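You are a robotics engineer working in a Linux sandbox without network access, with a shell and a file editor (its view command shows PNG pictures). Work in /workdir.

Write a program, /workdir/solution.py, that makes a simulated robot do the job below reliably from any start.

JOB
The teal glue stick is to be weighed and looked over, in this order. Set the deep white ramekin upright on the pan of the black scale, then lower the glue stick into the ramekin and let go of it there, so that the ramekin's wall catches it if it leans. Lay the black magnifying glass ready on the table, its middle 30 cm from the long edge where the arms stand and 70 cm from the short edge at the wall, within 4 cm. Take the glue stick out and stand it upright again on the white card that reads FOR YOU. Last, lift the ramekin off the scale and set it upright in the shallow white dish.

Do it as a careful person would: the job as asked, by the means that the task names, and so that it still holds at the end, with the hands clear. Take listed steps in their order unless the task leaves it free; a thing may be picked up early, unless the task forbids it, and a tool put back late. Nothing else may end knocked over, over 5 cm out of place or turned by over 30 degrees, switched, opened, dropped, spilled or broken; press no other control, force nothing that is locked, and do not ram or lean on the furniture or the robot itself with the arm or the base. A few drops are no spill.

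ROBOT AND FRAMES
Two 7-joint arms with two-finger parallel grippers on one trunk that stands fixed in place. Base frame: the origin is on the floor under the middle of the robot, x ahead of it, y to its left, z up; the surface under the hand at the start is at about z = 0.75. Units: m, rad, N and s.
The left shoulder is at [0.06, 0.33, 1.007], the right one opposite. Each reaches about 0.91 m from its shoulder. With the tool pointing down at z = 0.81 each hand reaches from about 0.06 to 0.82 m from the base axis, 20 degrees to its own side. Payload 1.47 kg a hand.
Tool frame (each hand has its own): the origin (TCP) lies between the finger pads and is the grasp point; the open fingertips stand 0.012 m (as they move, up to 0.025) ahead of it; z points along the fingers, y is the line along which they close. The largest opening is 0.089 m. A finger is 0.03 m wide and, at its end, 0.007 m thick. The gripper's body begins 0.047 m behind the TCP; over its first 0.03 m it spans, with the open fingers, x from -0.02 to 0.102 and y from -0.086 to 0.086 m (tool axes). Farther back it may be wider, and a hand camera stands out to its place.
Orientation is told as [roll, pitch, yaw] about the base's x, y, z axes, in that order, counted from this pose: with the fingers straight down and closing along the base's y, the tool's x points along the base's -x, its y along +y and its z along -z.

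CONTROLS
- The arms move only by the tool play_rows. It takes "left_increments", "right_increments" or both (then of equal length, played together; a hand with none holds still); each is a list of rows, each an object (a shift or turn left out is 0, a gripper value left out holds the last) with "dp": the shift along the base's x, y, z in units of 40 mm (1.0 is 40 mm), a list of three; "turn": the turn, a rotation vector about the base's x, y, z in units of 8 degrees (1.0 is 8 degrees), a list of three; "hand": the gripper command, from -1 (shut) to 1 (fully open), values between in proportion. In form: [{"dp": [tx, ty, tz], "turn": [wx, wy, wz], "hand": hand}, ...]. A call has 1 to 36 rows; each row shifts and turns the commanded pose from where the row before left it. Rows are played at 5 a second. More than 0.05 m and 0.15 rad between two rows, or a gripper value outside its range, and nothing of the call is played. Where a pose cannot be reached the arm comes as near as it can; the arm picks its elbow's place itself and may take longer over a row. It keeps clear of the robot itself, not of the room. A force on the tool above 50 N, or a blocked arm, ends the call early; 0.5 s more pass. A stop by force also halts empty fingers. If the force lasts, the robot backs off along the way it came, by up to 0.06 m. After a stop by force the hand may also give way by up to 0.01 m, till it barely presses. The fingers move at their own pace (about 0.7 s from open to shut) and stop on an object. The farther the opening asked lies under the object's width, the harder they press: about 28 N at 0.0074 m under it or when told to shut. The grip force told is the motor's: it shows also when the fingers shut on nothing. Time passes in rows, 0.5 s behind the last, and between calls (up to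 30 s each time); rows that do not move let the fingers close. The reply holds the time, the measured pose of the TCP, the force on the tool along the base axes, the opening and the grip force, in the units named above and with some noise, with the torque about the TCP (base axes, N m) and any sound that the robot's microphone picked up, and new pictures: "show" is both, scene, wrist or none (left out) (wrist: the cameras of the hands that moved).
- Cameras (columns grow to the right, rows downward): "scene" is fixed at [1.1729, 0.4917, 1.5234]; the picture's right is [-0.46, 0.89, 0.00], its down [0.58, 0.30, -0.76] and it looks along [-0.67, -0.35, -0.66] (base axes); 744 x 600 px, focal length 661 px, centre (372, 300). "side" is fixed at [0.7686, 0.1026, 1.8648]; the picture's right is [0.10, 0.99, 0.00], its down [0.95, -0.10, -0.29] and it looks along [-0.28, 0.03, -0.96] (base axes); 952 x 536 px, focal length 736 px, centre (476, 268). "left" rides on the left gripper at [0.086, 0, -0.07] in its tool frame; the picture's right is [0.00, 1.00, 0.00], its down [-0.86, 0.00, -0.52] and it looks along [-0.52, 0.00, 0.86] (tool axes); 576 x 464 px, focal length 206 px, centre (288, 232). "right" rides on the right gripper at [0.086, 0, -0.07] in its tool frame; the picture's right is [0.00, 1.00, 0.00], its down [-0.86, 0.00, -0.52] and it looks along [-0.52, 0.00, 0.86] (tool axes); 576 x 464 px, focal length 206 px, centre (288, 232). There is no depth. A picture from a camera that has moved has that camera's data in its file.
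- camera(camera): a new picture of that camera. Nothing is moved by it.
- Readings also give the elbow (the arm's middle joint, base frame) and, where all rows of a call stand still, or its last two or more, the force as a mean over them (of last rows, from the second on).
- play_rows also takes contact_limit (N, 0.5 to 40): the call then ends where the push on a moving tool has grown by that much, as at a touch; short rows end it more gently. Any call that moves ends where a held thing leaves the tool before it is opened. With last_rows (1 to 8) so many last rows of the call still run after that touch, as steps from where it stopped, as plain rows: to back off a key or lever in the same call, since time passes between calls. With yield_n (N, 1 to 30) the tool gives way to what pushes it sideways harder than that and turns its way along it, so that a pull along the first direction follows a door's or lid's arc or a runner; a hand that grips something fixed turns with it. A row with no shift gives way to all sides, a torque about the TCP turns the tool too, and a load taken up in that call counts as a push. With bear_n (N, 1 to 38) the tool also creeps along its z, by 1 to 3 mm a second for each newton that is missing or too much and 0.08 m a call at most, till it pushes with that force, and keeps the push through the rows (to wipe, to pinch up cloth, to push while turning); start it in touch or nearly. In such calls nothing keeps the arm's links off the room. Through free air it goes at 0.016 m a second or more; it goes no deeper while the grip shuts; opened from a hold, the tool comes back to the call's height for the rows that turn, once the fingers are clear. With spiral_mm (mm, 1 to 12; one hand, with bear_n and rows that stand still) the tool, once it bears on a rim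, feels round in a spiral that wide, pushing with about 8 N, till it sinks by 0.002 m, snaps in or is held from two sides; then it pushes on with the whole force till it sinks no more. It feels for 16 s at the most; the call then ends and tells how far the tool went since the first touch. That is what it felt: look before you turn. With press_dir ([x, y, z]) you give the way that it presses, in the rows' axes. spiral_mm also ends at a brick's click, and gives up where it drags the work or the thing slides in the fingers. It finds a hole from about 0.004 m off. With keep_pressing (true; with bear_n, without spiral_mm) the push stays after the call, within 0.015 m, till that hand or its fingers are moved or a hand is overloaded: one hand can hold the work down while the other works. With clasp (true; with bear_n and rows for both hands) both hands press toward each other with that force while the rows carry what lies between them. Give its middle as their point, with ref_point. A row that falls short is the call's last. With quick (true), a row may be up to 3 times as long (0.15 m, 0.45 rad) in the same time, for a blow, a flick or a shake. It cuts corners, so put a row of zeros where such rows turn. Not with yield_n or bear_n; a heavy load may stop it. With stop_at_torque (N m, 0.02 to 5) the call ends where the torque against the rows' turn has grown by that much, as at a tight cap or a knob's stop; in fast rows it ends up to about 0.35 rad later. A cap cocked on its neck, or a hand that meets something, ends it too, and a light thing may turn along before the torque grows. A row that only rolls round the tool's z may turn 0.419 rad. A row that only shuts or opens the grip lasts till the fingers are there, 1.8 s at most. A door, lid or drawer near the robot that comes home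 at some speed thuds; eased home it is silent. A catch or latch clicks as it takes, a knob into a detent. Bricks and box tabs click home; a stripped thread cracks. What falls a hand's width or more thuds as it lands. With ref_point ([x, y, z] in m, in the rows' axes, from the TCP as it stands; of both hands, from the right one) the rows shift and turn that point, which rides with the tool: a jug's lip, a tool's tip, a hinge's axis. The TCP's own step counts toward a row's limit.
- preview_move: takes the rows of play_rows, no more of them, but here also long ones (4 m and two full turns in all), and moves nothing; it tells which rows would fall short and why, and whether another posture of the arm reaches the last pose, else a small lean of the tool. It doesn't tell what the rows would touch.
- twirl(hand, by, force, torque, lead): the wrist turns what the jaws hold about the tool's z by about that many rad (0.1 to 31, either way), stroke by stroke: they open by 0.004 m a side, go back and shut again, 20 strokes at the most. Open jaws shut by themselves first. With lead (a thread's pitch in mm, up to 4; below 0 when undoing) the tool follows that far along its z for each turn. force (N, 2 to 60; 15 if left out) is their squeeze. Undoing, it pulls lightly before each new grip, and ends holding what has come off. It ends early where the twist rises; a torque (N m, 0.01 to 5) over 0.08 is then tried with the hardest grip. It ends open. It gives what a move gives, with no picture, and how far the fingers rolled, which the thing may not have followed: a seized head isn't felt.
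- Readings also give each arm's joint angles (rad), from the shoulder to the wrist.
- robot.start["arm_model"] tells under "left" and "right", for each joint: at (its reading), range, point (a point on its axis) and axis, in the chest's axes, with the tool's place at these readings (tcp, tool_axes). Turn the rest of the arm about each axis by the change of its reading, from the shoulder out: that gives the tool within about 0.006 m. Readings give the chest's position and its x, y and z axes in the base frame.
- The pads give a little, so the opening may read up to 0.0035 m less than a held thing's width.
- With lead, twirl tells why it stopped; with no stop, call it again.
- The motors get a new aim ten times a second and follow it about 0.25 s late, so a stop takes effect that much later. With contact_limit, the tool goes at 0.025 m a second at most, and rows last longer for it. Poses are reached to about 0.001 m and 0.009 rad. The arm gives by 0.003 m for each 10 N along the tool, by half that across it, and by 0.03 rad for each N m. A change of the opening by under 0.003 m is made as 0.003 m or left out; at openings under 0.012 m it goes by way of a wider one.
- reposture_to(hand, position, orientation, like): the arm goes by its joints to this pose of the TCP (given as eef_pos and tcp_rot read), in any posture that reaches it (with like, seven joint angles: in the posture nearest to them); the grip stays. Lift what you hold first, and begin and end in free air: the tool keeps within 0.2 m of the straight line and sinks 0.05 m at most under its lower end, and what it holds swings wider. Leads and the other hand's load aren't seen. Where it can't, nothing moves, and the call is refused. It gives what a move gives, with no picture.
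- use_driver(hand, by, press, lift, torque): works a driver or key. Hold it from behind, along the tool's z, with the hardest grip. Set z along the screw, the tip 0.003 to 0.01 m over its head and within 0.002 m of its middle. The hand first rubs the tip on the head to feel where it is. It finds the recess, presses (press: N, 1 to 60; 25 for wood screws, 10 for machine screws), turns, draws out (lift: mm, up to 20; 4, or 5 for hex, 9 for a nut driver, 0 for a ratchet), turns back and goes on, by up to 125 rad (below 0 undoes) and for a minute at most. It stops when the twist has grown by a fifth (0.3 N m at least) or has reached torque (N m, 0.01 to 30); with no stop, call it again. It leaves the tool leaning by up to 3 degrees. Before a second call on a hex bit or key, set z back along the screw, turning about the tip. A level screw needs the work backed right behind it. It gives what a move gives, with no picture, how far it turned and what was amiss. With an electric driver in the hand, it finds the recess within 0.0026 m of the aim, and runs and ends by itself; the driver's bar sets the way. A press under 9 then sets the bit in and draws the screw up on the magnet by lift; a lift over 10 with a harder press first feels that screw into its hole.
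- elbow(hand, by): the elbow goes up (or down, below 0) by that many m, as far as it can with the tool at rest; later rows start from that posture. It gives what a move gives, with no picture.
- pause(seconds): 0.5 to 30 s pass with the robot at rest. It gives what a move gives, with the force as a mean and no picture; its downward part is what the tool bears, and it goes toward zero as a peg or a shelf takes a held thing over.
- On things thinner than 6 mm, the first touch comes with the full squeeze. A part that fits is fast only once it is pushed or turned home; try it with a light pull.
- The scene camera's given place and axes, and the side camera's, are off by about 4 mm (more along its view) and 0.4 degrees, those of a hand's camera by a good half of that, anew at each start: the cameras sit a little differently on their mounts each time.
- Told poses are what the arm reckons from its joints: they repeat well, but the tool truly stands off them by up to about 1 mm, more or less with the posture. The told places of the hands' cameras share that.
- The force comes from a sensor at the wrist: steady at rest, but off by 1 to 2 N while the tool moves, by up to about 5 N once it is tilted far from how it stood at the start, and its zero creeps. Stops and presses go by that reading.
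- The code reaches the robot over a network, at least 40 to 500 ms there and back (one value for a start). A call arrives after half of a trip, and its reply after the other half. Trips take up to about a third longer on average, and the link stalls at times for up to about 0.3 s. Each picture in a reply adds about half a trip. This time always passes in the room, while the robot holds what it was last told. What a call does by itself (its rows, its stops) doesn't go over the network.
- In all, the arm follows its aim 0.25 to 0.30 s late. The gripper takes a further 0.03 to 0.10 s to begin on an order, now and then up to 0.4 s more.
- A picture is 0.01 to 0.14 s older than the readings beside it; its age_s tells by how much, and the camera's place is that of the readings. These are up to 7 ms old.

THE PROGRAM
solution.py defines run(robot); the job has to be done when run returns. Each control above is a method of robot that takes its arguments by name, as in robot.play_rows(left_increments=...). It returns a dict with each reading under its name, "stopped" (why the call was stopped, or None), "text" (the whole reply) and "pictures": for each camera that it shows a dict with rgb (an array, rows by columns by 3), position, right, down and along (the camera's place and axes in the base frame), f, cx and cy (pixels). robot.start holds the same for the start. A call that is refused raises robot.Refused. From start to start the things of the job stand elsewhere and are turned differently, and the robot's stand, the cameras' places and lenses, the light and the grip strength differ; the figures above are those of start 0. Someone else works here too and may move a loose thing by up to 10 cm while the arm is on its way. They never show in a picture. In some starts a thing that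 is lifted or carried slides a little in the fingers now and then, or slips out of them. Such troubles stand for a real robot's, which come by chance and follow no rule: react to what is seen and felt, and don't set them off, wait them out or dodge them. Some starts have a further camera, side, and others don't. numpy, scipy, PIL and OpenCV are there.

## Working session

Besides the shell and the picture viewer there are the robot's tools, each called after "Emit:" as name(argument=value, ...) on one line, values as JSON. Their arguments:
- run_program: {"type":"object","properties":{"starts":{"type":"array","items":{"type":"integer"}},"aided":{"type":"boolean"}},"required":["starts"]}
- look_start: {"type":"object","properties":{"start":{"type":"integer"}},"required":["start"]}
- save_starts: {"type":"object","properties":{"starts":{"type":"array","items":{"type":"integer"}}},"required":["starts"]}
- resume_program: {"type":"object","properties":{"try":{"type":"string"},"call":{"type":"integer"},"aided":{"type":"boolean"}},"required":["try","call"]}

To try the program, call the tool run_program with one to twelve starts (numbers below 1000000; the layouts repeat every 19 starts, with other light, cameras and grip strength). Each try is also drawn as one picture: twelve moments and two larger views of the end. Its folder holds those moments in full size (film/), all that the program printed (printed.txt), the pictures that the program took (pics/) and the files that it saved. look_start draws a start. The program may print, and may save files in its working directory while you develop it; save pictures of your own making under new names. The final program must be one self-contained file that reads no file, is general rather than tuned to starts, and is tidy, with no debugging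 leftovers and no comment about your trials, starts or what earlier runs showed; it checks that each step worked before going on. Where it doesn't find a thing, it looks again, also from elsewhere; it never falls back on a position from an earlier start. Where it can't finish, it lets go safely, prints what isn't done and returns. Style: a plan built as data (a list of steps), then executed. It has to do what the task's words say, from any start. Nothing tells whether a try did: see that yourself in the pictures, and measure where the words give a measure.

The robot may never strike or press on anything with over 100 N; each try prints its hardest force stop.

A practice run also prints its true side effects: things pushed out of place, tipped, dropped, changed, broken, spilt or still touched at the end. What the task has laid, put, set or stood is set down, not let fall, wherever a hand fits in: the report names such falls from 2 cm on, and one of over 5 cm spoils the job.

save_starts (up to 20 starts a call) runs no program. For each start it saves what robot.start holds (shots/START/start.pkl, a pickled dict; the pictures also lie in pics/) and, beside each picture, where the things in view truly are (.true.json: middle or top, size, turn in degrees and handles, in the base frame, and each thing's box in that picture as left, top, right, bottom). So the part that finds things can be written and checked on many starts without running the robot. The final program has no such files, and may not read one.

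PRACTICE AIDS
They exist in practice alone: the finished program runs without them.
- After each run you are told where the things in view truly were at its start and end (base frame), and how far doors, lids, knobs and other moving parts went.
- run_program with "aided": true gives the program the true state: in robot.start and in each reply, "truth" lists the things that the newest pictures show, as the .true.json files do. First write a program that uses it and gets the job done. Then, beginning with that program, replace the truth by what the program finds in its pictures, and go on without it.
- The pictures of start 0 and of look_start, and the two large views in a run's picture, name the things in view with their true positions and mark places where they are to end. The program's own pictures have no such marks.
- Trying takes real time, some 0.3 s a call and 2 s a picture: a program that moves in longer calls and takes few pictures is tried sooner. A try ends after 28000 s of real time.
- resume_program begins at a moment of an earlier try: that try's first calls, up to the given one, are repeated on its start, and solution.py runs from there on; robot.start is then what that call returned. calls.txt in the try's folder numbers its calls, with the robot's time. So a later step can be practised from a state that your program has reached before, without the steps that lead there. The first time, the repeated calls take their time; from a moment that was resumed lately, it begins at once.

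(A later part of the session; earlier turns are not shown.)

View /workdir/dev/t.png

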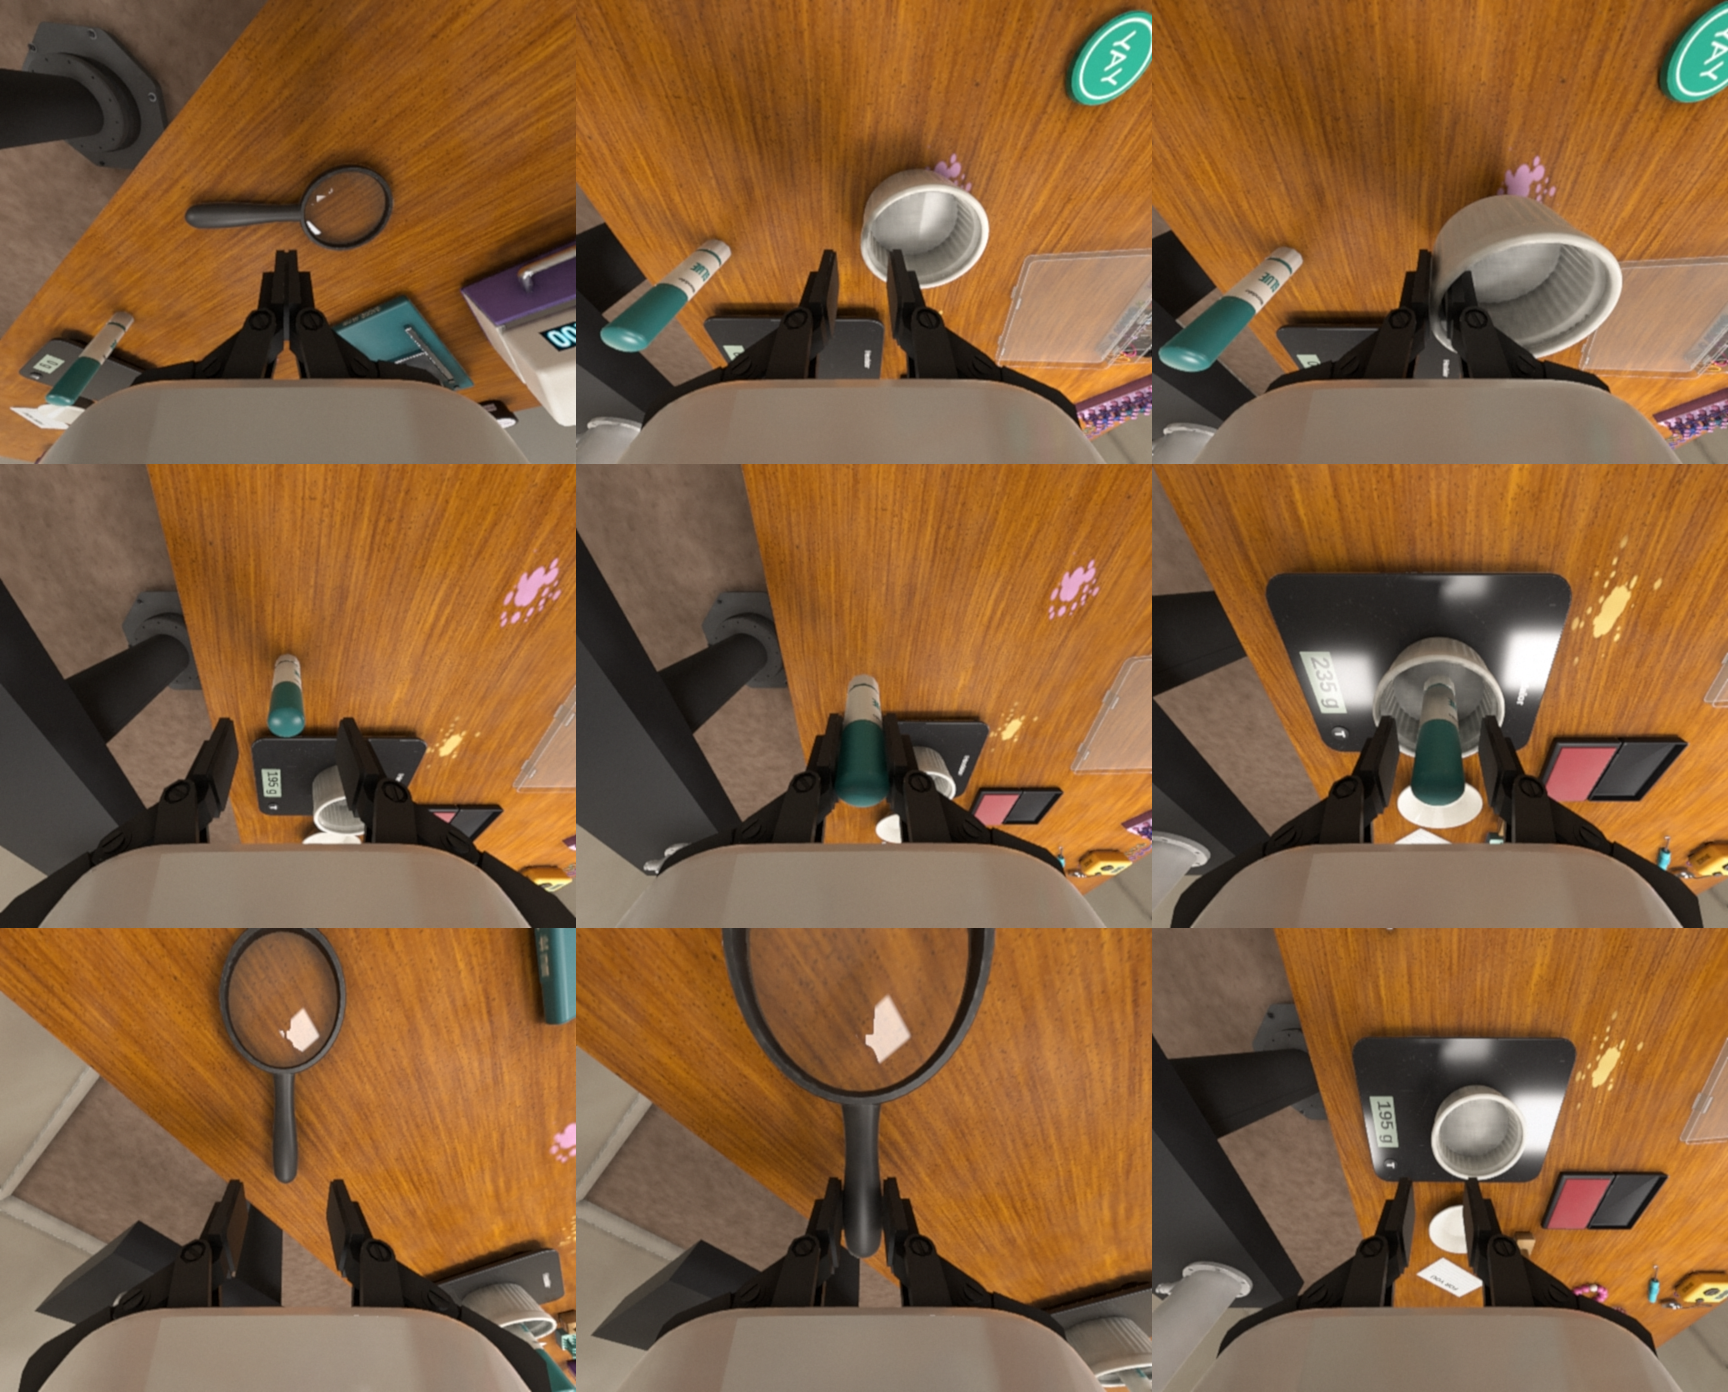

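```bash
cd /workdir; ls -l --time-style=full-iso runs/005_start0/{solution.py,printed.txt,film.png} | cut -c30-; cat > dev/lib2.py <<'E'
import numpy as np, json, pickle
from scipy.spatial.transform import Rotation as Rot
R0=np.diag([-1.,1,-1])
SH={'left':np.array([0.06,0.33]),'right':np.array([0.06,-0.33])}
def wrap(a): return (a+np.pi)%(2*np.pi)-np.pi
def rot(v): return Rot.from_rotvec([v[4],v[5],0]).as_matrix()@Rot.from_euler('z',v[3]-np.pi).as_matrix()@R0
def az(h,p): d=np.array(p[:2])-SH[h]; return np.arctan2(d[1],d[0])
class Bot:
    def __init__(s,robot):
        s.r=robot; s.last=robot.start; s.truth={}; s.log=[]; s.note(robot.start,'start')
    def note(s,r,tag=''):
        for t in r.get('truth',[]): s.truth[t['name']]=t
        if 'left_eef_pos' in r: s.last=r
        if r.get('pictures'):
            d={k:v for k,v in s.last.items() if k not in('pictures','text')}; d['pictures']=r['pictures']; d['truth']=r.get('truth'); d['tag']=tag
            s.log.append(d)
        return r
    def save(s): pickle.dump(s.log,open('log.pkl','wb'))
    def vec(s,h):
        p=np.array(s.last[h+'_eef_pos']); R=Rot.from_euler('xyz',s.last[h+'_tcp_rot']).as_matrix()
        z=R[:,2]; ax=np.cross([0,0,1],z); n=np.linalg.norm(ax); lean=ax*(np.arctan2(n,z[2])/n if n>1e-9 else 0)
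        Y=Rot.from_rotvec(-lean).as_matrix()@R; psi=np.arctan2(Y[1,0],Y[0,0])+np.pi
        j7=s.last[h+'_joint angles'][6]*(1 if h=='left' else -1); c=az(h,p)+j7
        return np.r_[p,c+wrap(psi-c),lean[:2]]
    def go(s,h,p,psi=None,lean=None,w=None,step=0.03,turn=0.12,tag='',**k):
        a=s.vec(h); b=a.copy(); b[:3]=p
        if psi is not None: b[3]=az(h,p)+wrap(psi-az(h,p))
        if lean is not None: b[4:]=lean
        d=b-a; n=max(1,int(np.ceil(max(np.linalg.norm(d[:3])/step,np.linalg.norm(d[3:])/turn))))
        rows=[{'dp':list(d[:3]/n/0.04),'turn':list(Rot.from_matrix(rot(a+d*(i+1)/n)@rot(a+d*i/n).T).as_rotvec()/np.radians(8))} for i in range(n)]
        if w is not None: rows[0]['hand']=float(np.clip(w/0.089*2-1,-1,1))
        while rows:
            r=s.note(s.r.play_rows(**{h+'_increments':rows[:36]},**k),tag); rows=rows[36:]
            if r['stopped']: break
        print(f"[{r['time_s']}] go {h} {tag} err {np.round((s.vec(h)-b)[:3]*1000,1)} w {r[h+'_gripper_width']} gf {r[h+'_gripper_force']} F {r[h+'_wrist_force']} q {np.round(r[h+'_joint angles'],1).tolist()}", s.extra(r))
        return r
    def extra(s,r):
        return [l.replace("the force on the tool changed by as much as was asked; the commanded pose now lies on the row's line, as far along as the tool got",'touch') for l in r['text'].split('\n') if not any(k in l for k in ('time_s','eef_pos','tcp_rot','wrist_force','ft_torque','gripper_','joint angles','joints allow','elbow','chest','mean force'))] or ''
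    def grip(s,h,w,tag='',**k):
        r=s.note(s.r.play_rows(**{h+'_increments':[{'hand':float(np.clip(w/0.089*2-1,-1,1))}]},**k),tag)
        print(f"[{r['time_s']}] grip {h} w {r[h+'_gripper_width']} gf {r[h+'_gripper_force']} F {r[h+'_wrist_force']}",s.extra(r))
        return r
    def T(s,n):
        t=s.truth[n]; return np.array(t.get('centre',t.get('top')))
    def tell(s,n,h=None):
        t=s.truth[n]; rel=''
        if h: v=s.vec(h); rel=np.round(rot(v).T@(s.T(n)-v[:3])*1000)
        print('   truth',n,{k:v for k,v in t.items() if k not in('name','size','box','handles')},rel)
E
cat > solution.py <<'E'
import sys; sys.path.insert(0,'/workdir/dev')
from lib2 import *
RAM,GLUE,MAG='bead bowl','glue stick','magnifying glass'
def u(a): return np.array([np.cos(a),np.sin(a),0])
def grasp(b,h,n):
    c=b.T(n); a=az(h,c); sg=1 if h=='left' else -1
    if n==RAM:
        best=None
        for da in (0,.4,-.4,.8,-.8):
          for side in (1,-1):
            p=c-0.039*u(a+da); p[2]=c[2]+0.02; psi=a+da+side*np.pi/2
            g=b.T(GLUE)-p; gx=g@u(psi); gy=g@u(psi+np.pi/2)
            cost=abs(da)+(0.1 if side!=-sg else 0)+(10 if (-0.07<gx<0.13 and abs(gy)<0.09) else 0)
            if best is None or cost<best[0]: best=(cost,p,psi,0.06*u(a+da-np.pi/2)[:2])
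        return best[1:]+(0.034,)
    if n==GLUE:
        far=np.linalg.norm(c[:2]-SH[h])>0.69
        return c+[0,0,0.032],a+(0 if far else -sg*1.2),(0.25*u(a-np.pi/2)[:2] if far else np.zeros(2)),0.055
    y=np.radians(b.truth[n]['yaw']); p=c-0.035*u(y); p[2]=0.778
    return p,(y if abs(wrap(y-a))<2.2 else y+np.pi),np.zeros(2),0.05
def move(b,h,n,goal,lift,dz):
  for attempt in range(3):
    v=b.vec(h); b.go(h,[v[0],v[1],max(v[2],0.93)])
    p,psi,lean,w=grasp(b,h,n)
    a=az(h,p); b.go(h,[p[0]-0.02*np.cos(a),p[1]-0.02*np.sin(a),0.93],psi,lean,w=w,show='both',tag='hover '+n); b.tell(n)
    if b.truth[n]['tilt']>30: print('TIPPED'); return False
    p,psi,lean,w=grasp(b,h,n)
    b.go(h,p+[0,0,0.05],psi,lean,show='wrist',tag='near '+n); b.tell(n)
    if np.linalg.norm(grasp(b,h,n)[0]-p)>0.01: print('MOVED'); continue
    b.go(h,p,contact_limit=4); r=b.grip(h,0)
    if r[h+'_gripper_width']<0.004: b.grip(h,w); print('MISSED'); continue
    r=b.go(h,p+[0,0,lift],step=0.012,show='wrist',tag='lifted '+n); b.tell(n,h)
    if not r['stopped']:
        g=goal(); v=b.vec(h); off=b.T(n)-v[:3]
        dpsi=az(h,g)-az(h,v) if n!=MAG else wrap(-0.3-np.radians(b.truth[n]['yaw']))
        Rz=Rot.from_euler('z',dpsi).as_matrix(); q=g-Rz@off; q[2]=p[2]+lift
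        r=b.go(h,q,v[3]+dpsi,(Rz@np.r_[lean,0])[:2],step=0.02,show='both',tag='carried '+n); b.tell(n,h)
    if not r['stopped']:
        v=b.vec(h); q=v[:3]+goal()-b.T(n); print('  goal',goal())
        q[2]=v[2]; b.go(h,q,step=0.02)
        q[2]=v[2]-(b.truth[n]['foot_top_z'][0]-goal()[2])-dz
        r=b.go(h,q,step=0.004,contact_limit=2,show='wrist',tag='down '+n); b.tell(n,h)
        b.grip(h,0.026 if n==RAM else 0.05)
        v=b.vec(h); b.go(h,[v[0],v[1],0.93],show='both',tag='after '+n); b.tell(n)
        if np.linalg.norm((b.T(n)-goal())[:2])<0.02: return True
    else:
        print('LOST'); b.note(b.r.pause(seconds=1)); b.note(b.r.camera(camera='side'),'lost'); b.tell(n)
  return False
def run(robot):
    b=Bot(robot)
    try:
        b.go('right',[0.40,-0.42,1.05],-2.3,w=0,show='wrist',tag='park'); b.note(robot.elbow(hand='right',by=0.2)); print(b.last['right_joint angles'])
        b.go('left',[0.45,0.42,1.05],az('left',[0.45,0.42])+2.1*np.sign(b.last['left_joint angles'][6]),w=0,show='wrist',tag='park'); b.note(robot.elbow(hand='left',by=0.2)); print(b.last['left_joint angles'],b.extra(b.last))
        t=b.T('craft table')
        ok=move(b,'left',RAM,lambda:b.T('bead scale pan'),0.11 if True else 0.04,0.005) and \
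        move(b,'left',GLUE,lambda:b.T(RAM)+[0,0,-0.015],0.08,0.005) and \
        move(b,'left',MAG,lambda:t+[-0.22,0.15,0],0.05,0.005)
        b.go('left',[0.40,0.45,1.05],show='wrist',tag='park')
        ok=ok and move(b,'right',GLUE,lambda:b.T('gift card'),0.06,0.005) and \
        move(b,'right',RAM,lambda:b.T('dish'),0.04,0.005)
        print('OK' if ok else 'FAILED')
    finally: b.save()
E
```

```text
157 1970-01-01 00:00:00.000000000 +0000 runs/005_start0/film.png
802 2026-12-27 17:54:32.535611445 +0000 runs/005_start0/printed.txt
842 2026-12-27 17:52:27.332339226 +0000 runs/005_start0/solution.py
```

Emit:
run_program(starts=[1,2,3,4], aided=true)

```text
start 1: the program ran to its end; ended at 146 s after 61 calls; force stops 0; side effects: none; picture: runs/006_start1/film.png
truly, at the start (base frame, m): bead bowl middle [0.612, 0.203, 0.773], turned -119.0 degrees; bead scale pan top [0.578, 0.04, 0.768], turned -90.0 degrees; glue stick middle [0.691, 0.317, 0.798], turned -73.0 degrees; magnifying glass middle [0.584, 0.468, 0.759], turned -117.0 degrees; craft table top [0.92, 0.04, 0.75], turned 90.0 degrees; gift card middle [0.567, -0.348, 0.751], turned 165.0 degrees; dish top [0.58, -0.161, 0.758], turned -68.0 degrees; bead scale tare button middle [0.474, -0.015, 0.769], slid to -0.0 (shut 0.0, open 0.002); bead scale middle [0.56, 0.04, 0.759], turned -90.0 degrees; bead dish middle [0.58, -0.161, 0.762], turned -68.0 degrees; rubber stamp middle [0.68, -0.19, 0.786], turned -90.0 degrees; ink pad middle [0.74, -0.09, 0.757], turned 90.0 degrees; green travel loom middle [0.678, -0.298, 0.765], turned 178.0 degrees; ink pad lid middle [0.814, -0.09, 0.754], turned to 180.0 degrees (shut 0.0, open 180.0)
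truly, at the end (base frame, m): bead bowl middle [0.579, -0.162, 0.789], turned -150.0 degrees; bead scale pan top [0.578, 0.04, 0.768], turned -90.0 degrees; glue stick middle [0.567, -0.348, 0.801], turned -140.0 degrees; magnifying glass middle [0.7, 0.19, 0.759], turned -17.0 degrees; craft table top [0.92, 0.04, 0.75], turned 90.0 degrees; gift card middle [0.567, -0.348, 0.751], turned 165.0 degrees; dish top [0.579, -0.162, 0.758], turned -68.0 degrees; bead dish middle [0.579, -0.162, 0.762], turned -68.0 degrees; rubber stamp middle [0.68, -0.19, 0.786], turned -90.0 degrees; bead scale tare button middle [0.474, -0.015, 0.769], slid to -0.0 (shut 0.0, open 0.002); green travel loom middle [0.678, -0.298, 0.765], turned 178.0 degrees; bead scale middle [0.56, 0.04, 0.759], turned -90.0 degrees; ink pad middle [0.74, -0.09, 0.757], turned 90.0 degrees; ink pad lid middle [0.814, -0.09, 0.754], turned to 180.0 degrees (shut 0.0, open 180.0); wired bead bangle middle [0.74, -0.395, 0.757], turned 130.0 degrees; wired bead bangle middle [0.86, -0.36, 0.757], turned 90.0 degrees
truly, parts that move: bead scale tare button slides from 0 (shut) to 2 (open) mm: -0 at the start, -0 to -0 on the way, -0 at the end; ink pad lid turns from 0 (shut) to 180 (open) degrees: 180 at the start, 180 to 180 on the way, 180 at the end; start key of the curing box slides from 0 (shut) to 2 (open) mm: -0 at the start, -0 to -0 on the way, -0 at the end; press lever turns from 0 (shut) to 62 (open) degrees: -0 at the start, -0 to -0 on the way, -0 at the end; bead box lid turns from 0 (shut) to 186 (open) degrees: 186 at the start, 186 to 186 on the way, 186 at the end; press ram slides from 0 (shut) to 22 (open) mm: 0 at the start, 0 to 0 on the way, 0 at the end; sliding die slides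 from 0 (shut) to 100 (open) mm: 0 at the start, 0 to 0 on the way, 0 at the end; curing drawer slides from 0 (shut) to 115 (open) mm: 0 at the start, 0 to 0 on the way, 0 at the end
.1] ['stopped in row 23 (right hand): touch']
   truth glue stick {'centre': [0.567, -0.348, 0.801], 'yaw': -140.0, 'tilt': 0, 'foot_top_z': [0.752, 0.849]} [ 0. -1. 31.]
[123.2] grip right w 0.0499 gf 0.1 F [-0.2, -0.2, -0.2] 
[124.8] go right after glue stick err [-0.9  0.3 -1.2] w 0.0499 gf 0.1 F [-0.4, -0.2, -0.4] q [-0.4, 0.2, 0.3, 2.0, -0.1, 1.0, -1.1] 
   truth glue stick {'centre': [0.567, -0.348, 0.801], 'yaw': -140.0, 'tilt': 0, 'foot_top_z': [0.752, 0.849]} 
[125.9] go right  err [0.5 0.7 1.1] w 0.0505 gf 0.1 F [0.0, -0.1, -0.3] q [-0.4, 0.2, 0.3, 2.0, -0.1, 1.0, -1.1] 
[129.1] go right hover bead bowl err [-0.3 -1.5 -0.1] w 0.0344 gf 0.0 F [-0.3, -0.4, -0.2] q [0.1, 0.4, 0.6, 1.7, -0.3, 1.0, -1.4] 
   truth bead bowl {'centre': [0.578, 0.04, 0.791], 'yaw': -134.0, 'tilt': 0, 'foot_top_z': [0.768, 0.814]} 
[130.6] go right near bead bowl err [ 0.3  0.7 -0.2] w 0.0344 gf 0.1 F [-0.2, 0.1, -0.1] q [0.1, 0.6, 0.6, 1.7, -0.4, 0.9, -1.3] 
   truth bead bowl {'centre': [0.578, 0.04, 0.791], 'yaw': -134.0, 'tilt': 0, 'foot_top_z': [0.768, 0.814]} 
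[133.4] go right  err [-0.3 -0.   0.7] w 0.0344 gf 0.0 F [-0.1, 0.0, -0.3] q [0.2, 0.6, 0.5, 1.7, -0.4, 0.8, -1.3] 
[134.7] grip right w 0.0084 gf 28.5 F [-0.2, -0.4, -0.3] 
[136.2] go right lifted bead bowl err [ 0.1  0.1 -0.3] w 0.0084 gf 27.8 F [-0.3, -0.1, -2.4] q [0.2, 0.6, 0.6, 1.7, -0.4, 0.9, -1.3] 
   truth bead bowl {'centre': [0.579, 0.041, 0.83], 'yaw': -133.0, 'tilt': 0, 'foot_top_z': [0.807, 0.854]} [ 0. 39. 23.]
[139.0] go right carried bead bowl err [-1.   0.1 -0.7] w 0.0081 gf 28.0 F [-0.1, 0.1, -2.5] q [-0.2, 0.3, 0.5, 2.1, -0.2, 0.7, -1.4] 
   truth bead bowl {'centre': [0.579, -0.16, 0.83], 'yaw': -151.0, 'tilt': 1, 'foot_top_z': [0.807, 0.854]} [ 1. 39. 23.]
  goal [ 0.58  -0.161  0.758]
[140.1] go right  err [0.8 0.  0.4] w 0.0081 gf 28.1 F [-0.1, -0.1, -2.4] q [-0.2, 0.3, 0.5, 2.1, -0.2, 0.7, -1.4] 
[143.3] go right down bead bowl err [-1.2 -0.4 13.4] w 0.0084 gf 28.1 F [-0.2, 0.1, -1.9] q [-0.2, 0.4, 0.5, 2.1, -0.3, 0.6, -1.4] ['stopped in row 13 (right hand): touch']
   truth bead bowl {'centre': [0.579, -0.162, 0.79], 'yaw': -151.0, 'tilt': 1, 'foot_top_z': [0.766, 0.814]} [ 0. 39. 22.]
[144.5] grip right w 0.0257 gf 0.1 F [-0.1, -0.1, -0.4] 
[146.0] go right after bead bowl err [-0.5 -0.3 -0.4] w 0.0257 gf 0.0 F [-0.3, -0.1, 0.2] q [-0.3, 0.1, 0.6, 2.0, -0.1, 0.9, -1.5] 
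   truth bead bowl {'centre': [0.579, -0.162, 0.789], 'yaw': -150.0, 'tilt': 0, 'foot_top_z': [0.766, 0.812]} 
OK

start 2: the program ran to its end; ended at 160 s after 73 calls; force stops 0; side effects: none; picture: runs/006_start2/film.png
truly, at the start (base frame, m): bead bowl middle [0.774, 0.208, 0.773], turned 36.0 degrees; bead scale pan top [0.578, -0.01, 0.768], turned -90.0 degrees; glue stick middle [0.444, 0.231, 0.798], turned 36.0 degrees; magnifying glass middle [0.592, 0.405, 0.759], turned -93.0 degrees; craft table top [0.92, -0.01, 0.75], turned 90.0 degrees; gift card middle [0.455, -0.401, 0.751], turned 158.0 degrees; dish top [0.524, -0.254, 0.758], turned 46.0 degrees; bead scale tare button middle [0.474, -0.065, 0.769], slid to -0.0 (shut 0.0, open 0.002); bead dish middle [0.524, -0.254, 0.762], turned 46.0 degrees; bead scale middle [0.56, -0.01, 0.759], turned -90.0 degrees
truly, at the end (base frame, m): bead bowl middle [0.524, -0.254, 0.789], turned -15.0 degrees; bead scale pan top [0.578, -0.01, 0.768], turned -90.0 degrees; glue stick middle [0.455, -0.401, 0.801], turned -17.0 degrees; magnifying glass middle [0.701, 0.14, 0.759], turned -17.0 degrees; craft table top [0.92, -0.01, 0.75], turned 90.0 degrees; gift card middle [0.455, -0.401, 0.751], turned 158.0 degrees; dish top [0.524, -0.254, 0.758], turned 45.0 degrees; bead dish middle [0.524, -0.254, 0.762], turned 45.0 degrees; bead scale tare button middle [0.474, -0.065, 0.769], slid to -0.0 (shut 0.0, open 0.002); rubber stamp middle [0.68, -0.24, 0.786], turned -90.0 degrees; green travel loom middle [0.678, -0.348, 0.765], turned 178.0 degrees; bead scale middle [0.56, -0.01, 0.759], turned -90.0 degrees; ink pad middle [0.74, -0.14, 0.757], turned 90.0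 degrees; wired bead bangle middle [0.74, -0.445, 0.757], turned 130.0 degrees; ink pad lid middle [0.814, -0.14, 0.754], turned to 180.0 degrees (shut 0.0, open 180.0); start key of the curing box middle [0.755, 0.575, 0.849], slid to -0.0 (shut 0.0, open 0.002)
truly, parts that move: bead scale tare button slides from 0 (shut) to 2 (open) mm: -0 at the start, -0 to -0 on the way, -0 at the end; start key of the curing box slides from 0 (shut) to 2 (open) mm: -0 at the start, -0 to -0 on the way, -0 at the end; press lever turns from 0 (shut) to 62 (open) degrees: -0 at the start, -0 to -0 on the way, -0 at the end; press ram slides from 0 (shut) to 22 (open) mm: 0 at the start, 0 to 0 on the way, 0 at the end; bead box lid turns from 0 (shut) to 186 (open) degrees: 186 at the start, 186 to 186 on the way, 186 at the end; sliding die slides from 0 (shut) to 100 (open) mm: 0 at the start, 0 to 0 on the way, 0 at the end; ink pad lid turns from 0 (shut) to 180 (open) degrees: 180 at the start, 180 to 180 on the way, 180 at the end; curing drawer slides from 0 (shut) to 115 (open) mm: 0 at the start, 0 to 0 on the way, 0 at the end
q [-0.2, -0.0, 0.0, 2.5, 0.0, 0.7, -1.2] ['stopped in row 23 (right hand): touch']
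   truth glue stick {'centre': [0.455, -0.401, 0.801], 'yaw': -17.0, 'tilt': 0, 'foot_top_z': [0.752, 0.849]} [ 0.  0. 33.]
[136.4] grip right w 0.0504 gf 0.0 F [0.2, 0.4, 0.1] 
[137.9] go right after glue stick err [0.1 0.1 0.3] w 0.0504 gf 0.0 F [0.4, 0.1, -0.2] q [-0.2, -0.2, 0.0, 2.4, 0.0, 1.0, -1.2] 
   truth glue stick {'centre': [0.455, -0.401, 0.801], 'yaw': -17.0, 'tilt': 0, 'foot_top_z': [0.752, 0.849]} 
[138.9] go right  err [ 0.1 -0.2 -0.1] w 0.0504 gf 0.0 F [0.0, 0.3, -0.1] q [-0.2, -0.2, 0.0, 2.4, 0.0, 1.0, -1.2] 
[142.4] go right hover bead bowl err [ 0.1  0.6 -0.2] w 0.0343 gf 0.0 F [0.2, 0.1, -0.2] q [0.2, 0.3, 0.4, 1.8, -0.1, 1.0, -1.5] 
   truth bead bowl {'centre': [0.579, -0.01, 0.791], 'yaw': 10.0, 'tilt': 0, 'foot_top_z': [0.768, 0.814]} 
[143.8] go right near bead bowl err [-0.5 -0.6  1.2] w 0.0343 gf 0.1 F [0.1, 0.3, 0.2] q [0.2, 0.4, 0.3, 1.8, -0.2, 0.8, -1.5] 
   truth bead bowl {'centre': [0.579, -0.01, 0.791], 'yaw': 10.0, 'tilt': 0, 'foot_top_z': [0.768, 0.814]} 
[146.6] go right  err [-0.1 -0.6 -0.8] w 0.0343 gf 0.1 F [0.0, 0.2, 0.2] q [0.3, 0.5, 0.3, 1.9, -0.2, 0.7, -1.4] 
[147.9] grip right w 0.0073 gf 28.0 F [-0.3, 0.1, 0.3] 
[149.4] go right lifted bead bowl err [-0.8 -0.2 -0.2] w 0.0073 gf 27.4 F [0.1, 0.1, -2.2] q [0.2, 0.4, 0.3, 1.8, -0.2, 0.8, -1.5] 
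   truth bead bowl {'centre': [0.58, -0.01, 0.831], 'yaw': 8.0, 'tilt': 0, 'foot_top_z': [0.808, 0.855]} [-1. 39. 22.]
[152.6] go right carried bead bowl err [-0.1  0.4 -0.1] w 0.0075 gf 27.9 F [0.3, 0.3, -1.6] q [-0.0, 0.0, 0.2, 2.4, -0.0, 0.7, -1.6] 
   truth bead bowl {'centre': [0.525, -0.254, 0.828], 'yaw': -15.0, 'tilt': 0, 'foot_top_z': [0.805, 0.851]} [-1. 40. 25.]
  goal [ 0.524 -0.254  0.758]
[153.6] go right  err [0.1 0.1 0.5] w 0.0075 gf 27.8 F [0.1, 0.3, -1.9] q [-0.0, 0.0, 0.2, 2.4, 0.0, 0.7, -1.6] 
[156.7] go right down bead bowl err [ 0.4 -0.2 13.4] w 0.0075 gf 27.8 F [0.2, 0.2, -1.9] q [-0.0, 0.1, 0.2, 2.4, -0.0, 0.5, -1.5] ['stopped in row 12 (right hand): touch']
   truth bead bowl {'centre': [0.524, -0.254, 0.789], 'yaw': -15.0, 'tilt': 0, 'foot_top_z': [0.766, 0.813]} [-1. 40. 26.]
[157.9] grip right w 0.026 gf 0.1 F [0.2, 0.1, -0.2] 
[159.4] go right after bead bowl err [0.  0.3 0.4] w 0.026 gf 0.1 F [0.5, 0.3, 0.2] q [-0.0, -0.1, 0.2, 2.3, 0.0, 0.9, -1.6] 
   truth bead bowl {'centre': [0.524, -0.254, 0.789], 'yaw': -15.0, 'tilt': 0, 'foot_top_z': [0.766, 0.812]} 
OK

start 3: the program ran to its end; ended at 140 s after 61 calls; force stops 0; side effects: none; picture: runs/006_start3/film.png
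truly, at the start (base frame, m): bead bowl middle [0.66, 0.225, 0.773], turned 29.0 degrees; bead scale pan top [0.578, 0.04, 0.768], turned -90.0 degrees; glue stick middle [0.45, 0.2, 0.798], turned -95.0 degrees; magnifying glass middle [0.487, 0.416, 0.759], turned 108.0 degrees; craft table top [0.92, 0.04, 0.75], turned 90.0 degrees; gift card middle [0.56, -0.298, 0.751], turned -108.0 degrees; dish top [0.553, -0.153, 0.758], turned 160.0 degrees; bead scale tare button middle [0.474, -0.015, 0.769], slid to -0.0 (shut 0.0, open 0.002); bead dish middle [0.553, -0.153, 0.762], turned 160.0 degrees; bead scale middle [0.56, 0.04, 0.759], turned -90.0 degrees; rubber stamp middle [0.68, -0.19, 0.786], turned -90.0 degrees; ink pad middle [0.74, -0.09, 0.757], turned 90.0 degrees; green travel loom middle [0.678, -0.298, 0.765], turned 178.0 degrees
truly, at the end (base frame, m): bead bowl middle [0.554, -0.153, 0.789], turned -6.0 degrees; bead scale pan top [0.578, 0.04, 0.768], turned -90.0 degrees; glue stick middle [0.56, -0.299, 0.801], turned -137.0 degrees; magnifying glass middle [0.697, 0.191, 0.759], turned -17.0 degrees; craft table top [0.92, 0.04, 0.75], turned 90.0 degrees; gift card middle [0.56, -0.298, 0.751], turned -108.0 degrees; dish top [0.554, -0.153, 0.758], turned 160.0 degrees; bead dish middle [0.554, -0.153, 0.762], turned 160.0 degrees; bead scale tare button middle [0.474, -0.015, 0.769], slid to -0.0 (shut 0.0, open 0.002); rubber stamp middle [0.68, -0.19, 0.786], turned -90.0 degrees; green travel loom middle [0.678, -0.298, 0.765], turned 178.0 degrees; bead scale middle [0.56, 0.04, 0.759], turned -90.0 degrees; ink pad middle [0.74, -0.09, 0.757], turned 90.0 degrees; ink pad lid middle [0.814, -0.09, 0.754], turned to 180.0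 degrees (shut 0.0, open 180.0); wired bead bangle middle [0.74, -0.395, 0.757], turned 130.0 degrees; wired bead bangle middle [0.86, -0.36, 0.757], turned 90.0 degrees
truly, parts that move: bead scale tare button slides from 0 (shut) to 2 (open) mm: -0 at the start, -0 to -0 on the way, -0 at the end; start key of the curing box slides from 0 (shut) to 2 (open) mm: -0 at the start, -0 to -0 on the way, -0 at the end; press lever turns from 0 (shut) to 62 (open) degrees: -0 at the start, -0 to -0 on the way, -0 at the end; bead box lid turns from 0 (shut) to 186 (open) degrees: 186 at the start, 186 to 186 on the way, 186 at the end; press ram slides from 0 (shut) to 22 (open) mm: 0 at the start, 0 to 0 on the way, 0 at the end; sliding die slides from 0 (shut) to 100 (open) mm: 0 at the start, 0 to 0 on the way, 0 at the end; ink pad lid turns from 0 (shut) to 180 (open) degrees: 180 at the start, 180 to 180 on the way, 180 at the end; curing drawer slides from 0 (shut) to 115 (open) mm: 0 at the start, 0 to 0 on the way, 0 at the end
.1, -0.1, 0.8, -1.1] ['stopped in row 23 (right hand): touch']
   truth glue stick {'centre': [0.56, -0.298, 0.801], 'yaw': -137.0, 'tilt': 0, 'foot_top_z': [0.752, 0.849]} [ 0. -0. 32.]
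[117.2] grip right w 0.0504 gf 0.0 F [-0.3, -0.2, 0.4] 
[118.7] go right after glue stick err [-0.1 -0.2 -0.2] w 0.0504 gf 0.1 F [-0.5, -0.1, 0.1] q [-0.2, 0.1, 0.3, 2.0, -0.1, 1.0, -1.2] 
   truth glue stick {'centre': [0.56, -0.299, 0.801], 'yaw': -137.0, 'tilt': 0, 'foot_top_z': [0.752, 0.849]} 
[119.8] go right  err [ 0.2  0.1 -0.1] w 0.0504 gf 0.0 F [-0.2, 0.1, 0.0] q [-0.2, 0.1, 0.3, 2.0, -0.1, 1.0, -1.2] 
[122.7] go right hover bead bowl err [0.3 0.2 0.9] w 0.0344 gf 0.1 F [0.0, -0.5, 0.3] q [0.1, 0.4, 0.6, 1.7, -0.3, 1.0, -1.4] 
   truth bead bowl {'centre': [0.578, 0.039, 0.791], 'yaw': 10.0, 'tilt': 0, 'foot_top_z': [0.768, 0.814]} 
[124.1] go right near bead bowl err [ 0.2  0.2 -0.1] w 0.0344 gf 0.1 F [0.3, 0.0, 0.2] q [0.2, 0.6, 0.5, 1.7, -0.3, 0.9, -1.4] 
   truth bead bowl {'centre': [0.578, 0.039, 0.791], 'yaw': 10.0, 'tilt': 0, 'foot_top_z': [0.768, 0.814]} 
[126.9] go right  err [-0.6 -0.6 -0.6] w 0.0344 gf 0.0 F [-0.5, -0.2, 0.0] q [0.2, 0.6, 0.5, 1.7, -0.4, 0.8, -1.3] 
[128.2] grip right w 0.0076 gf 22.5 F [-0.5, -0.4, -0.1] 
[129.6] go right lifted bead bowl err [-0.  -0.5 -0.2] w 0.0076 gf 22.2 F [-0.1, -0.2, -2.3] q [0.2, 0.6, 0.5, 1.7, -0.3, 0.9, -1.4] 
   truth bead bowl {'centre': [0.578, 0.04, 0.831], 'yaw': 10.0, 'tilt': 0, 'foot_top_z': [0.808, 0.854]} [ 1. 39. 22.]
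[132.4] go right carried bead bowl err [-0.4 -0.2  0.1] w 0.0076 gf 22.5 F [-0.6, -0.5, -1.4] q [-0.1, 0.2, 0.5, 2.2, -0.1, 0.7, -1.5] 
   truth bead bowl {'centre': [0.553, -0.153, 0.831], 'yaw': -6.0, 'tilt': 0, 'foot_top_z': [0.808, 0.855]} [ 1. 39. 22.]
  goal [ 0.553 -0.153  0.758]
[133.5] go right  err [ 0.5 -0.2  0.2] w 0.0076 gf 23.0 F [-0.5, -0.5, -1.7] q [-0.1, 0.2, 0.5, 2.2, -0.1, 0.7, -1.5] 
[136.6] go right down bead bowl err [ 0.3  0.2 13.2] w 0.0076 gf 23.0 F [-0.1, 0.0, -1.6] q [-0.1, 0.3, 0.5, 2.2, -0.2, 0.6, -1.4] ['stopped in row 12 (right hand): touch']
   truth bead bowl {'centre': [0.554, -0.153, 0.79], 'yaw': -6.0, 'tilt': 0, 'foot_top_z': [0.766, 0.813]} [ 0. 40. 22.]
[137.8] grip right w 0.026 gf 0.0 F [-0.1, -0.3, 0.3] 
[139.5] go right after bead bowl err [-0.5 -0.5 -0.2] w 0.026 gf 0.2 F [0.0, -0.2, 0.3] q [-0.2, 0.0, 0.5, 2.1, -0.0, 0.9, -1.6] 
   truth bead bowl {'centre': [0.554, -0.153, 0.789], 'yaw': -6.0, 'tilt': 0, 'foot_top_z': [0.766, 0.812]} 
OK

start 4: the program ran to its end; ended at 134 s after 61 calls; force stops 0; side effects: none; picture: runs/006_start4/film.png
truly, at the start (base frame, m): bead bowl middle [0.705, 0.23, 0.773], turned 19.0 degrees; bead scale pan top [0.578, -0.06, 0.768], turned -90.0 degrees; glue stick middle [0.69, 0.092, 0.798], turned 12.0 degrees; magnifying glass middle [0.46, 0.189, 0.759], turned 110.0 degrees; craft table top [0.92, -0.06, 0.75], turned 90.0 degrees; gift card middle [0.5, -0.367, 0.751], turned 163.0 degrees; dish top [0.593, -0.227, 0.758], turned 178.0 degrees; bead scale tare button middle [0.474, -0.115, 0.769], slid to -0.0 (shut 0.0, open 0.002); bead scale middle [0.56, -0.06, 0.759], turned -90.0 degrees; gel curing box plug middle [0.7, 0.79, 0.9], turned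 0.0 degrees; bead dish middle [0.593, -0.227, 0.762], turned 178.0 degrees
truly, at the end (base frame, m): bead bowl middle [0.593, -0.227, 0.789], turned -26.0 degrees; bead scale pan top [0.578, -0.06, 0.768], turned -90.0 degrees; glue stick middle [0.501, -0.367, 0.801], turned -39.0 degrees; magnifying glass middle [0.7, 0.09, 0.759], turned -17.0 degrees; craft table top [0.92, -0.06, 0.75], turned 90.0 degrees; gift card middle [0.5, -0.367, 0.751], turned 163.0 degrees; dish top [0.594, -0.227, 0.758], turned 178.0 degrees; bead dish middle [0.594, -0.227, 0.762], turned 178.0 degrees; rubber stamp middle [0.68, -0.29, 0.786], turned -90.0 degrees; bead scale tare button middle [0.474, -0.115, 0.769], slid to -0.0 (shut 0.0, open 0.002); bead scale middle [0.56, -0.06, 0.759], turned -90.0 degrees; ink pad middle [0.74, -0.19, 0.757], turned 90.0 degrees; green travel loom middle [0.678, -0.398, 0.765], turned 178.0 degrees; ink pad lid middle [0.814, -0.19, 0.754], turned to 180.0 degrees (shut 0.0, open 180.0); wired bead bangle middle [0.74, -0.495, 0.757], turned 130.0 degrees; start key of the curing box middle [0.755, 0.525, 0.849], slid to -0.0 (shut 0.0, open 0.002)
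truly, parts that move: bead scale tare button slides from 0 (shut) to 2 (open) mm: -0 at the start, -0 to -0 on the way, -0 at the end; start key of the curing box slides from 0 (shut) to 2 (open) mm: -0 at the start, -0 to -0 on the way, -0 at the end; press lever turns from 0 (shut) to 62 (open) degrees: -0 at the start, -0 to -0 on the way, -0 at the end; curing drawer slides from 0 (shut) to 115 (open) mm: 0 at the start, 0 to 0 on the way, 0 at the end; press ram slides from 0 (shut) to 22 (open) mm: 0 at the start, 0 to 0 on the way, 0 at the end; sliding die slides from 0 (shut) to 100 (open) mm: 0 at the start, 0 to 0 on the way, 0 at the end; bead box lid turns from 0 (shut) to 186 (open) degrees: 186 at the start, 186 to 186 on the way, 186 at the end; ink pad lid turns from 0 (shut) to 180 (open) degrees: 180 at the start, 180 to 180 on the way, 180 at the end
.7, -1.2] ['stopped in row 19 (right hand): touch']
   truth glue stick {'centre': [0.501, -0.367, 0.801], 'yaw': -39.0, 'tilt': 0, 'foot_top_z': [0.752, 0.849]} [-0. -0. 47.]
[113.8] grip right w 0.0504 gf 0.0 F [-0.3, 0.1, 0.0] 
[115.0] go right after glue stick err [-1.  -0.2  0.5] w 0.0504 gf 0.1 F [-0.5, -0.4, 0.1] q [-0.2, -0.1, 0.1, 2.2, 0.0, 1.0, -1.2] 
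   truth glue stick {'centre': [0.501, -0.367, 0.801], 'yaw': -39.0, 'tilt': 0, 'foot_top_z': [0.752, 0.849]} 
[115.9] go right  err [ 0.3  0.1 -0.5] w 0.0504 gf 0.1 F [-0.3, -0.3, 0.1] q [-0.2, -0.0, 0.1, 2.2, 0.0, 1.0, -1.2] 
[118.5] go right hover bead bowl err [ 0.1  0.3 -0.3] w 0.0344 gf 0.0 F [-0.1, 0.0, 0.2] q [0.1, 0.2, 0.4, 2.0, -0.1, 1.0, -1.5] 
   truth bead bowl {'centre': [0.578, -0.061, 0.791], 'yaw': -11.0, 'tilt': 0, 'foot_top_z': [0.768, 0.814]} 
[119.9] go right near bead bowl err [ 0.  -0.2  0.1] w 0.0344 gf 0.0 F [-0.4, -0.1, -0.3] q [0.1, 0.3, 0.4, 2.0, -0.2, 0.8, -1.5] 
   truth bead bowl {'centre': [0.578, -0.061, 0.791], 'yaw': -11.0, 'tilt': 0, 'foot_top_z': [0.768, 0.814]} 
[122.5] go right  err [0.2 0.1 0.5] w 0.0344 gf 0.0 F [-0.4, 0.2, 0.3] q [0.2, 0.4, 0.3, 2.0, -0.2, 0.7, -1.4] 
[123.7] grip right w 0.0077 gf 27.1 F [-0.4, -0.1, 0.3] 
[125.3] go right lifted bead bowl err [ 0.4 -0.3  0.6] w 0.0077 gf 28.1 F [0.0, -0.1, -2.0] q [0.1, 0.4, 0.4, 2.0, -0.2, 0.8, -1.4] 
   truth bead bowl {'centre': [0.579, -0.06, 0.831], 'yaw': -10.0, 'tilt': 0, 'foot_top_z': [0.808, 0.855]} [ 1. 39. 23.]
[127.5] go right carried bead bowl err [-0.9  0.4 -0.3] w 0.0077 gf 27.7 F [-0.2, -0.1, -1.7] q [-0.1, 0.2, 0.3, 2.1, -0.1, 0.7, -1.5] 
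   truth bead bowl {'centre': [0.592, -0.227, 0.831], 'yaw': -27.0, 'tilt': 0, 'foot_top_z': [0.807, 0.854]} [ 0. 39. 22.]
  goal [ 0.593 -0.227  0.758]
[128.4] go right  err [-0.3  0.1  0.3] w 0.0077 gf 27.9 F [-0.3, -0.2, -2.0] q [-0.1, 0.2, 0.3, 2.1, -0.1, 0.7, -1.5] 
[131.3] go right down bead bowl err [ 0.2  0.  15.2] w 0.0077 gf 28.2 F [-0.4, 0.2, -1.8] q [-0.1, 0.3, 0.2, 2.2, -0.1, 0.6, -1.5] ['stopped in row 12 (right hand): touch']
   truth bead bowl {'centre': [0.593, -0.227, 0.79], 'yaw': -26.0, 'tilt': 2, 'foot_top_z': [0.765, 0.815]} [ 0. 38. 23.]
[132.5] grip right w 0.0259 gf 0.1 F [-0.1, 0.0, 0.1] 
[133.9] go right after bead bowl err [-0.7  0.   0. ] w 0.0259 gf 0.1 F [-0.2, -0.2, 0.0] q [-0.1, 0.1, 0.3, 2.0, -0.0, 0.9, -1.6] 
   truth bead bowl {'centre': [0.593, -0.227, 0.789], 'yaw': -26.0, 'tilt': 2, 'foot_top_z': [0.765, 0.814]} 
OK
```

```bash
cd /workdir; for s in 1 2 3 4; do echo == $s; grep -n -B3 -A4 "MOVED\|LOST\|MISSED\|TIPPED" runs/006_start$s/printed.txt | cut -c1-260; head -4 runs/006_start$s/printed.txt | cut -c1-200; grep "truth" runs/006_start$s/printed.txt | grep -o "truth [a-z]*\|'tilt': [0-9]*\|} \[.*\]$" | tr '\n' ' ' | sed 's/truth/\n/g' | grep '}' | sed "s/'tilt': /t/" | tr '\n' ';'; echo; done
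```

```text
== 1
[10.7] go right park err [ 1.3 -2.   0.7] w 0.0 gf 22.4 F [0.1, 0.0, 0.1] q [-0.5, -0.4, 0.2, 2.2, 0.1, 1.4, 2.0] 
[-0.501, -0.435, 0.194, 2.211, 0.08, 1.36, 1.958]
[14.7] go left park err [0.9 0.4 0.2] w 0.0 gf 19.9 F [-0.1, 0.1, -0.1] q [0.9, -0.5, -0.9, 2.1, -0.4, 1.4, -1.8] 
[0.635, -0.37, -0.726, 2.068, -0.25, 1.367, -1.88] ['left hand out of reach, approached as far as the arm can: row 1']
 bead t0 } [ -1. -40.  21.] ; bead t0 } [ -1. -40.  22.] ; bead t0 } [ -1. -40.  21.] ; glue t0 } [ 1. -0. 31.] ; glue t0 } [ 1. -0. 31.] ; glue t0 } [ 0. -1. 30.] ; magnifying t0 } [-34.   1.  20.] ; magnifying t0 } [-34.  -0.  20.] ; magnifying t0 } [-34.   0.  20.] ; glue t0 } [ 0. -0. 31.] ; glue t0 } [ 0.  0. 32.] ; glue t0 } [ 0. -1. 31.] ; bead t0 } [ 0. 39. 23.] ; bead t1 } [ 1. 39. 23.] ; bead t1 } [ 0. 39. 22.] ;
== 2
7-   truth bead bowl {'centre': [0.774, 0.208, 0.773], 'yaw': 36.0, 'tilt': 0, 'foot_top_z': [0.75, 0.796]} 
8-[21.6] go left near bead bowl err [-1.4  0.2 -1. ] w 0.0341 gf 0.1 F [-0.3, 0.1, -0.2] q [0.4, 0.9, -0.3, 1.2, 0.3, 1.1, -1.7] 
9-   truth bead bowl {'centre': [0.731, 0.216, 0.773], 'yaw': 35.0, 'tilt': 0, 'foot_top_z': [0.75, 0.796]} 
10:MOVED
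11-[23.1] go left  err [ 0.8 -0.2  0.4] w 0.0341 gf 0.0 F [-0.2, -0.2, 0.2] q [0.3, 0.8, -0.3, 1.0, 0.2, 1.3, -1.7] 
12-[24.8] go left hover bead bowl err [-0.3  0.  -0.4] w 0.0341 gf 0.1 F [0.1, -0.1, 0.2] q [0.5, 0.4, -0.4, 1.7, 0.2, 1.0, -1.7] 
13-   truth bead bowl {'centre': [0.698, 0.223, 0.773], 'yaw': 33.0, 'tilt': 0, 'foot_top_z': [0.75, 0.796]} 
14-[26.2] go left near bead bowl err [1.1 0.2 0.6] w 0.0341 gf 0.0 F [0.1, -0.3, 0.0] q [0.4, 0.6, -0.3, 1.7, 0.2, 0.9, -1.7] 
--
37-   truth glue stick {'centre': [0.443, 0.231, 0.878], 'yaw': 36.0, 'tilt': 0, 'foot_top_z': [0.83, 0.927]} [-0.  0. 32.]
38-[59.2] go left carried glue stick err [-70.6 123.5  -0.2] w 0.0 gf 22.8 F [-0.1, 0.3, 0.1] q [0.7, 0.2, -0.2, 2.0, 0.0, 1.0, -1.2] ['stopped in row 7 (left hand): the held thing left the tool; the commanded pose is now the measured one']
39-   truth glue stick {'centre': [0.48, 0.152, 0.801], 'yaw': 40.0, 'tilt': 13, 'foot_top_z': [0.75, 0.852]} [-37.  30. 109.]
40:LOST
41-   truth glue stick {'centre': [0.49, 0.147, 0.798], 'yaw': 40.0, 'tilt': 0, 'foot_top_z': [0.75, 0.847]} 
42-[62.1] go left  err [-0.2  0.2 -0.3] w 0.0 gf 22.6 F [-0.5, 0.1, 0.0] q [0.7, 0.1, -0.2, 2.0, 0.0, 1.0, -1.2] 
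43-[63.4] go left hover glue stick err [0.2 0.2 0.2] w 0.0551 gf 0.0 F [-0.2, -0.1, -0.1] q [0.6, -0.0, -0.2, 2.2, -0.0, 1.0, -1.2] 
44-   truth glue stick {'centre': [0.49, 0.147, 0.798], 'yaw': 40.0, 'tilt': 0, 'foot_top_z': [0.75, 0.847]} 
[10.6] go right park err [ 1.8 -0.7  1.2] w 0.0 gf 20.0 F [-0.1, 0.0, 0.1] q [-0.3, -0.4, 0.1, 2.2, 0.0, 1.4, 2.0] 
[-0.33, -0.424, 0.058, 2.208, 0.026, 1.361, 2.016]
[14.6] go left park err [-0.5 -0.6  0.3] w 0.0 gf 23.3 F [-0.2, -0.2, -0.2] q [0.8, -0.5, -0.9, 2.1, -0.4, 1.4, -1.8] 
[0.335, -0.312, -0.48, 2.08, -0.15, 1.339, -1.967] ['left hand out of reach, approached as far as the arm can: row 1']
 bead t0 } [ -0. -39.  22.] ; bead t0 } [ -0. -39.  22.] ; bead t0 } [ -1. -39.  22.] ; glue t0 } [-0.  0. 32.] ; glue t13 } [-37.  30. 109.] ; glue t1 } [ 1.  1. 31.] ; glue t0 } [-0. -0. 31.] ; glue t0 } [ 0.  0. 31.] ; magnifying t0 } [36.  0. 19.] ; magnifying t1 } [35.  0. 19.] ; magnifying t1 } [36.  0. 19.] ; glue t0 } [ 0.  1. 32.] ; glue t0 } [ 1.  0. 33.] ; glue t0 } [ 0.  0. 33.] ; bead t0 } [-1. 39. 22.] ; bead t0 } [-1. 40. 25.] ; bead t0 } [-1. 40. 26.] ;
== 3
[10.6] go right park err [ 1.9  0.4 -0.8] w 0.0 gf 17.6 F [0.1, 0.2, 0.3] q [-0.5, -0.4, 0.2, 2.2, 0.1, 1.4, 2.0] 
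[-0.468, -0.436, 0.173, 2.22, 0.072, 1.353, 1.976]
[14.6] go left park err [0.1 1.2 0.4] w 0.0 gf 14.7 F [0.4, 0.1, -0.2] q [1.1, -0.6, -1.0, 2.0, -0.5, 1.5, -1.6] 
[0.569, -0.358, -0.675, 2.073, -0.225, 1.358, -1.897] ['left hand out of reach, approached as far as the arm can: row 1']
 bead t0 } [  0. -39.  23.] ; bead t0 } [ -0. -38.  22.] ; bead t0 } [  0. -39.  22.] ; glue t0 } [-0.  0. 31.] ; glue t0 } [ 0. -0. 31.] ; glue t0 } [-0. -0. 31.] ; magnifying t13 } [34. -0. 32.] ; magnifying t16 } [34. -1. 34.] ; magnifying t14 } [34. -1. 32.] ; glue t0 } [-1.  0. 32.] ; glue t0 } [-0. -0. 33.] ; glue t0 } [ 0. -0. 32.] ; bead t0 } [ 1. 39. 22.] ; bead t0 } [ 1. 39. 22.] ; bead t0 } [ 0. 40. 22.] ;
== 4
[10.5] go right park err [ 1.1  1.3 -0.7] w 0.0 gf 22.1 F [-0.4, 0.0, 0.0] q [-0.4, -0.4, 0.1, 2.2, 0.1, 1.4, 2.0] 
[-0.438, -0.436, 0.148, 2.222, 0.068, 1.353, 1.984]
[13.8] go left park err [0.4 0.2 0. ] w 0.0 gf 22.6 F [0.4, 0.0, 0.2] q [-0.2, -0.3, -0.0, 2.1, 0.0, 1.3, 2.1] 
[-0.22, -0.267, -0.01, 2.079, 0.003, 1.33, 2.094] ['left hand out of reach, approached as far as the arm can: row 1']
 bead t0 } [  1. -40.  22.] ; bead t1 } [  1. -39.  22.] ; bead t0 } [  1. -40.  22.] ; glue t1 } [-0.  1. 38.] ; glue t1 } [-0.  1. 37.] ; glue t1 } [-1.  1. 37.] ; magnifying t0 } [-34.  -0.  20.] ; magnifying t1 } [-35.  -1.  20.] ; magnifying t1 } [-35.  -1.  20.] ; glue t0 } [ 1.  0. 46.] ; glue t0 } [ 0. -0. 48.] ; glue t0 } [-0. -0. 47.] ; bead t0 } [ 1. 39. 23.] ; bead t0 } [ 0. 39. 22.] ; bead t2 } [ 0. 38. 23.] ;
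```

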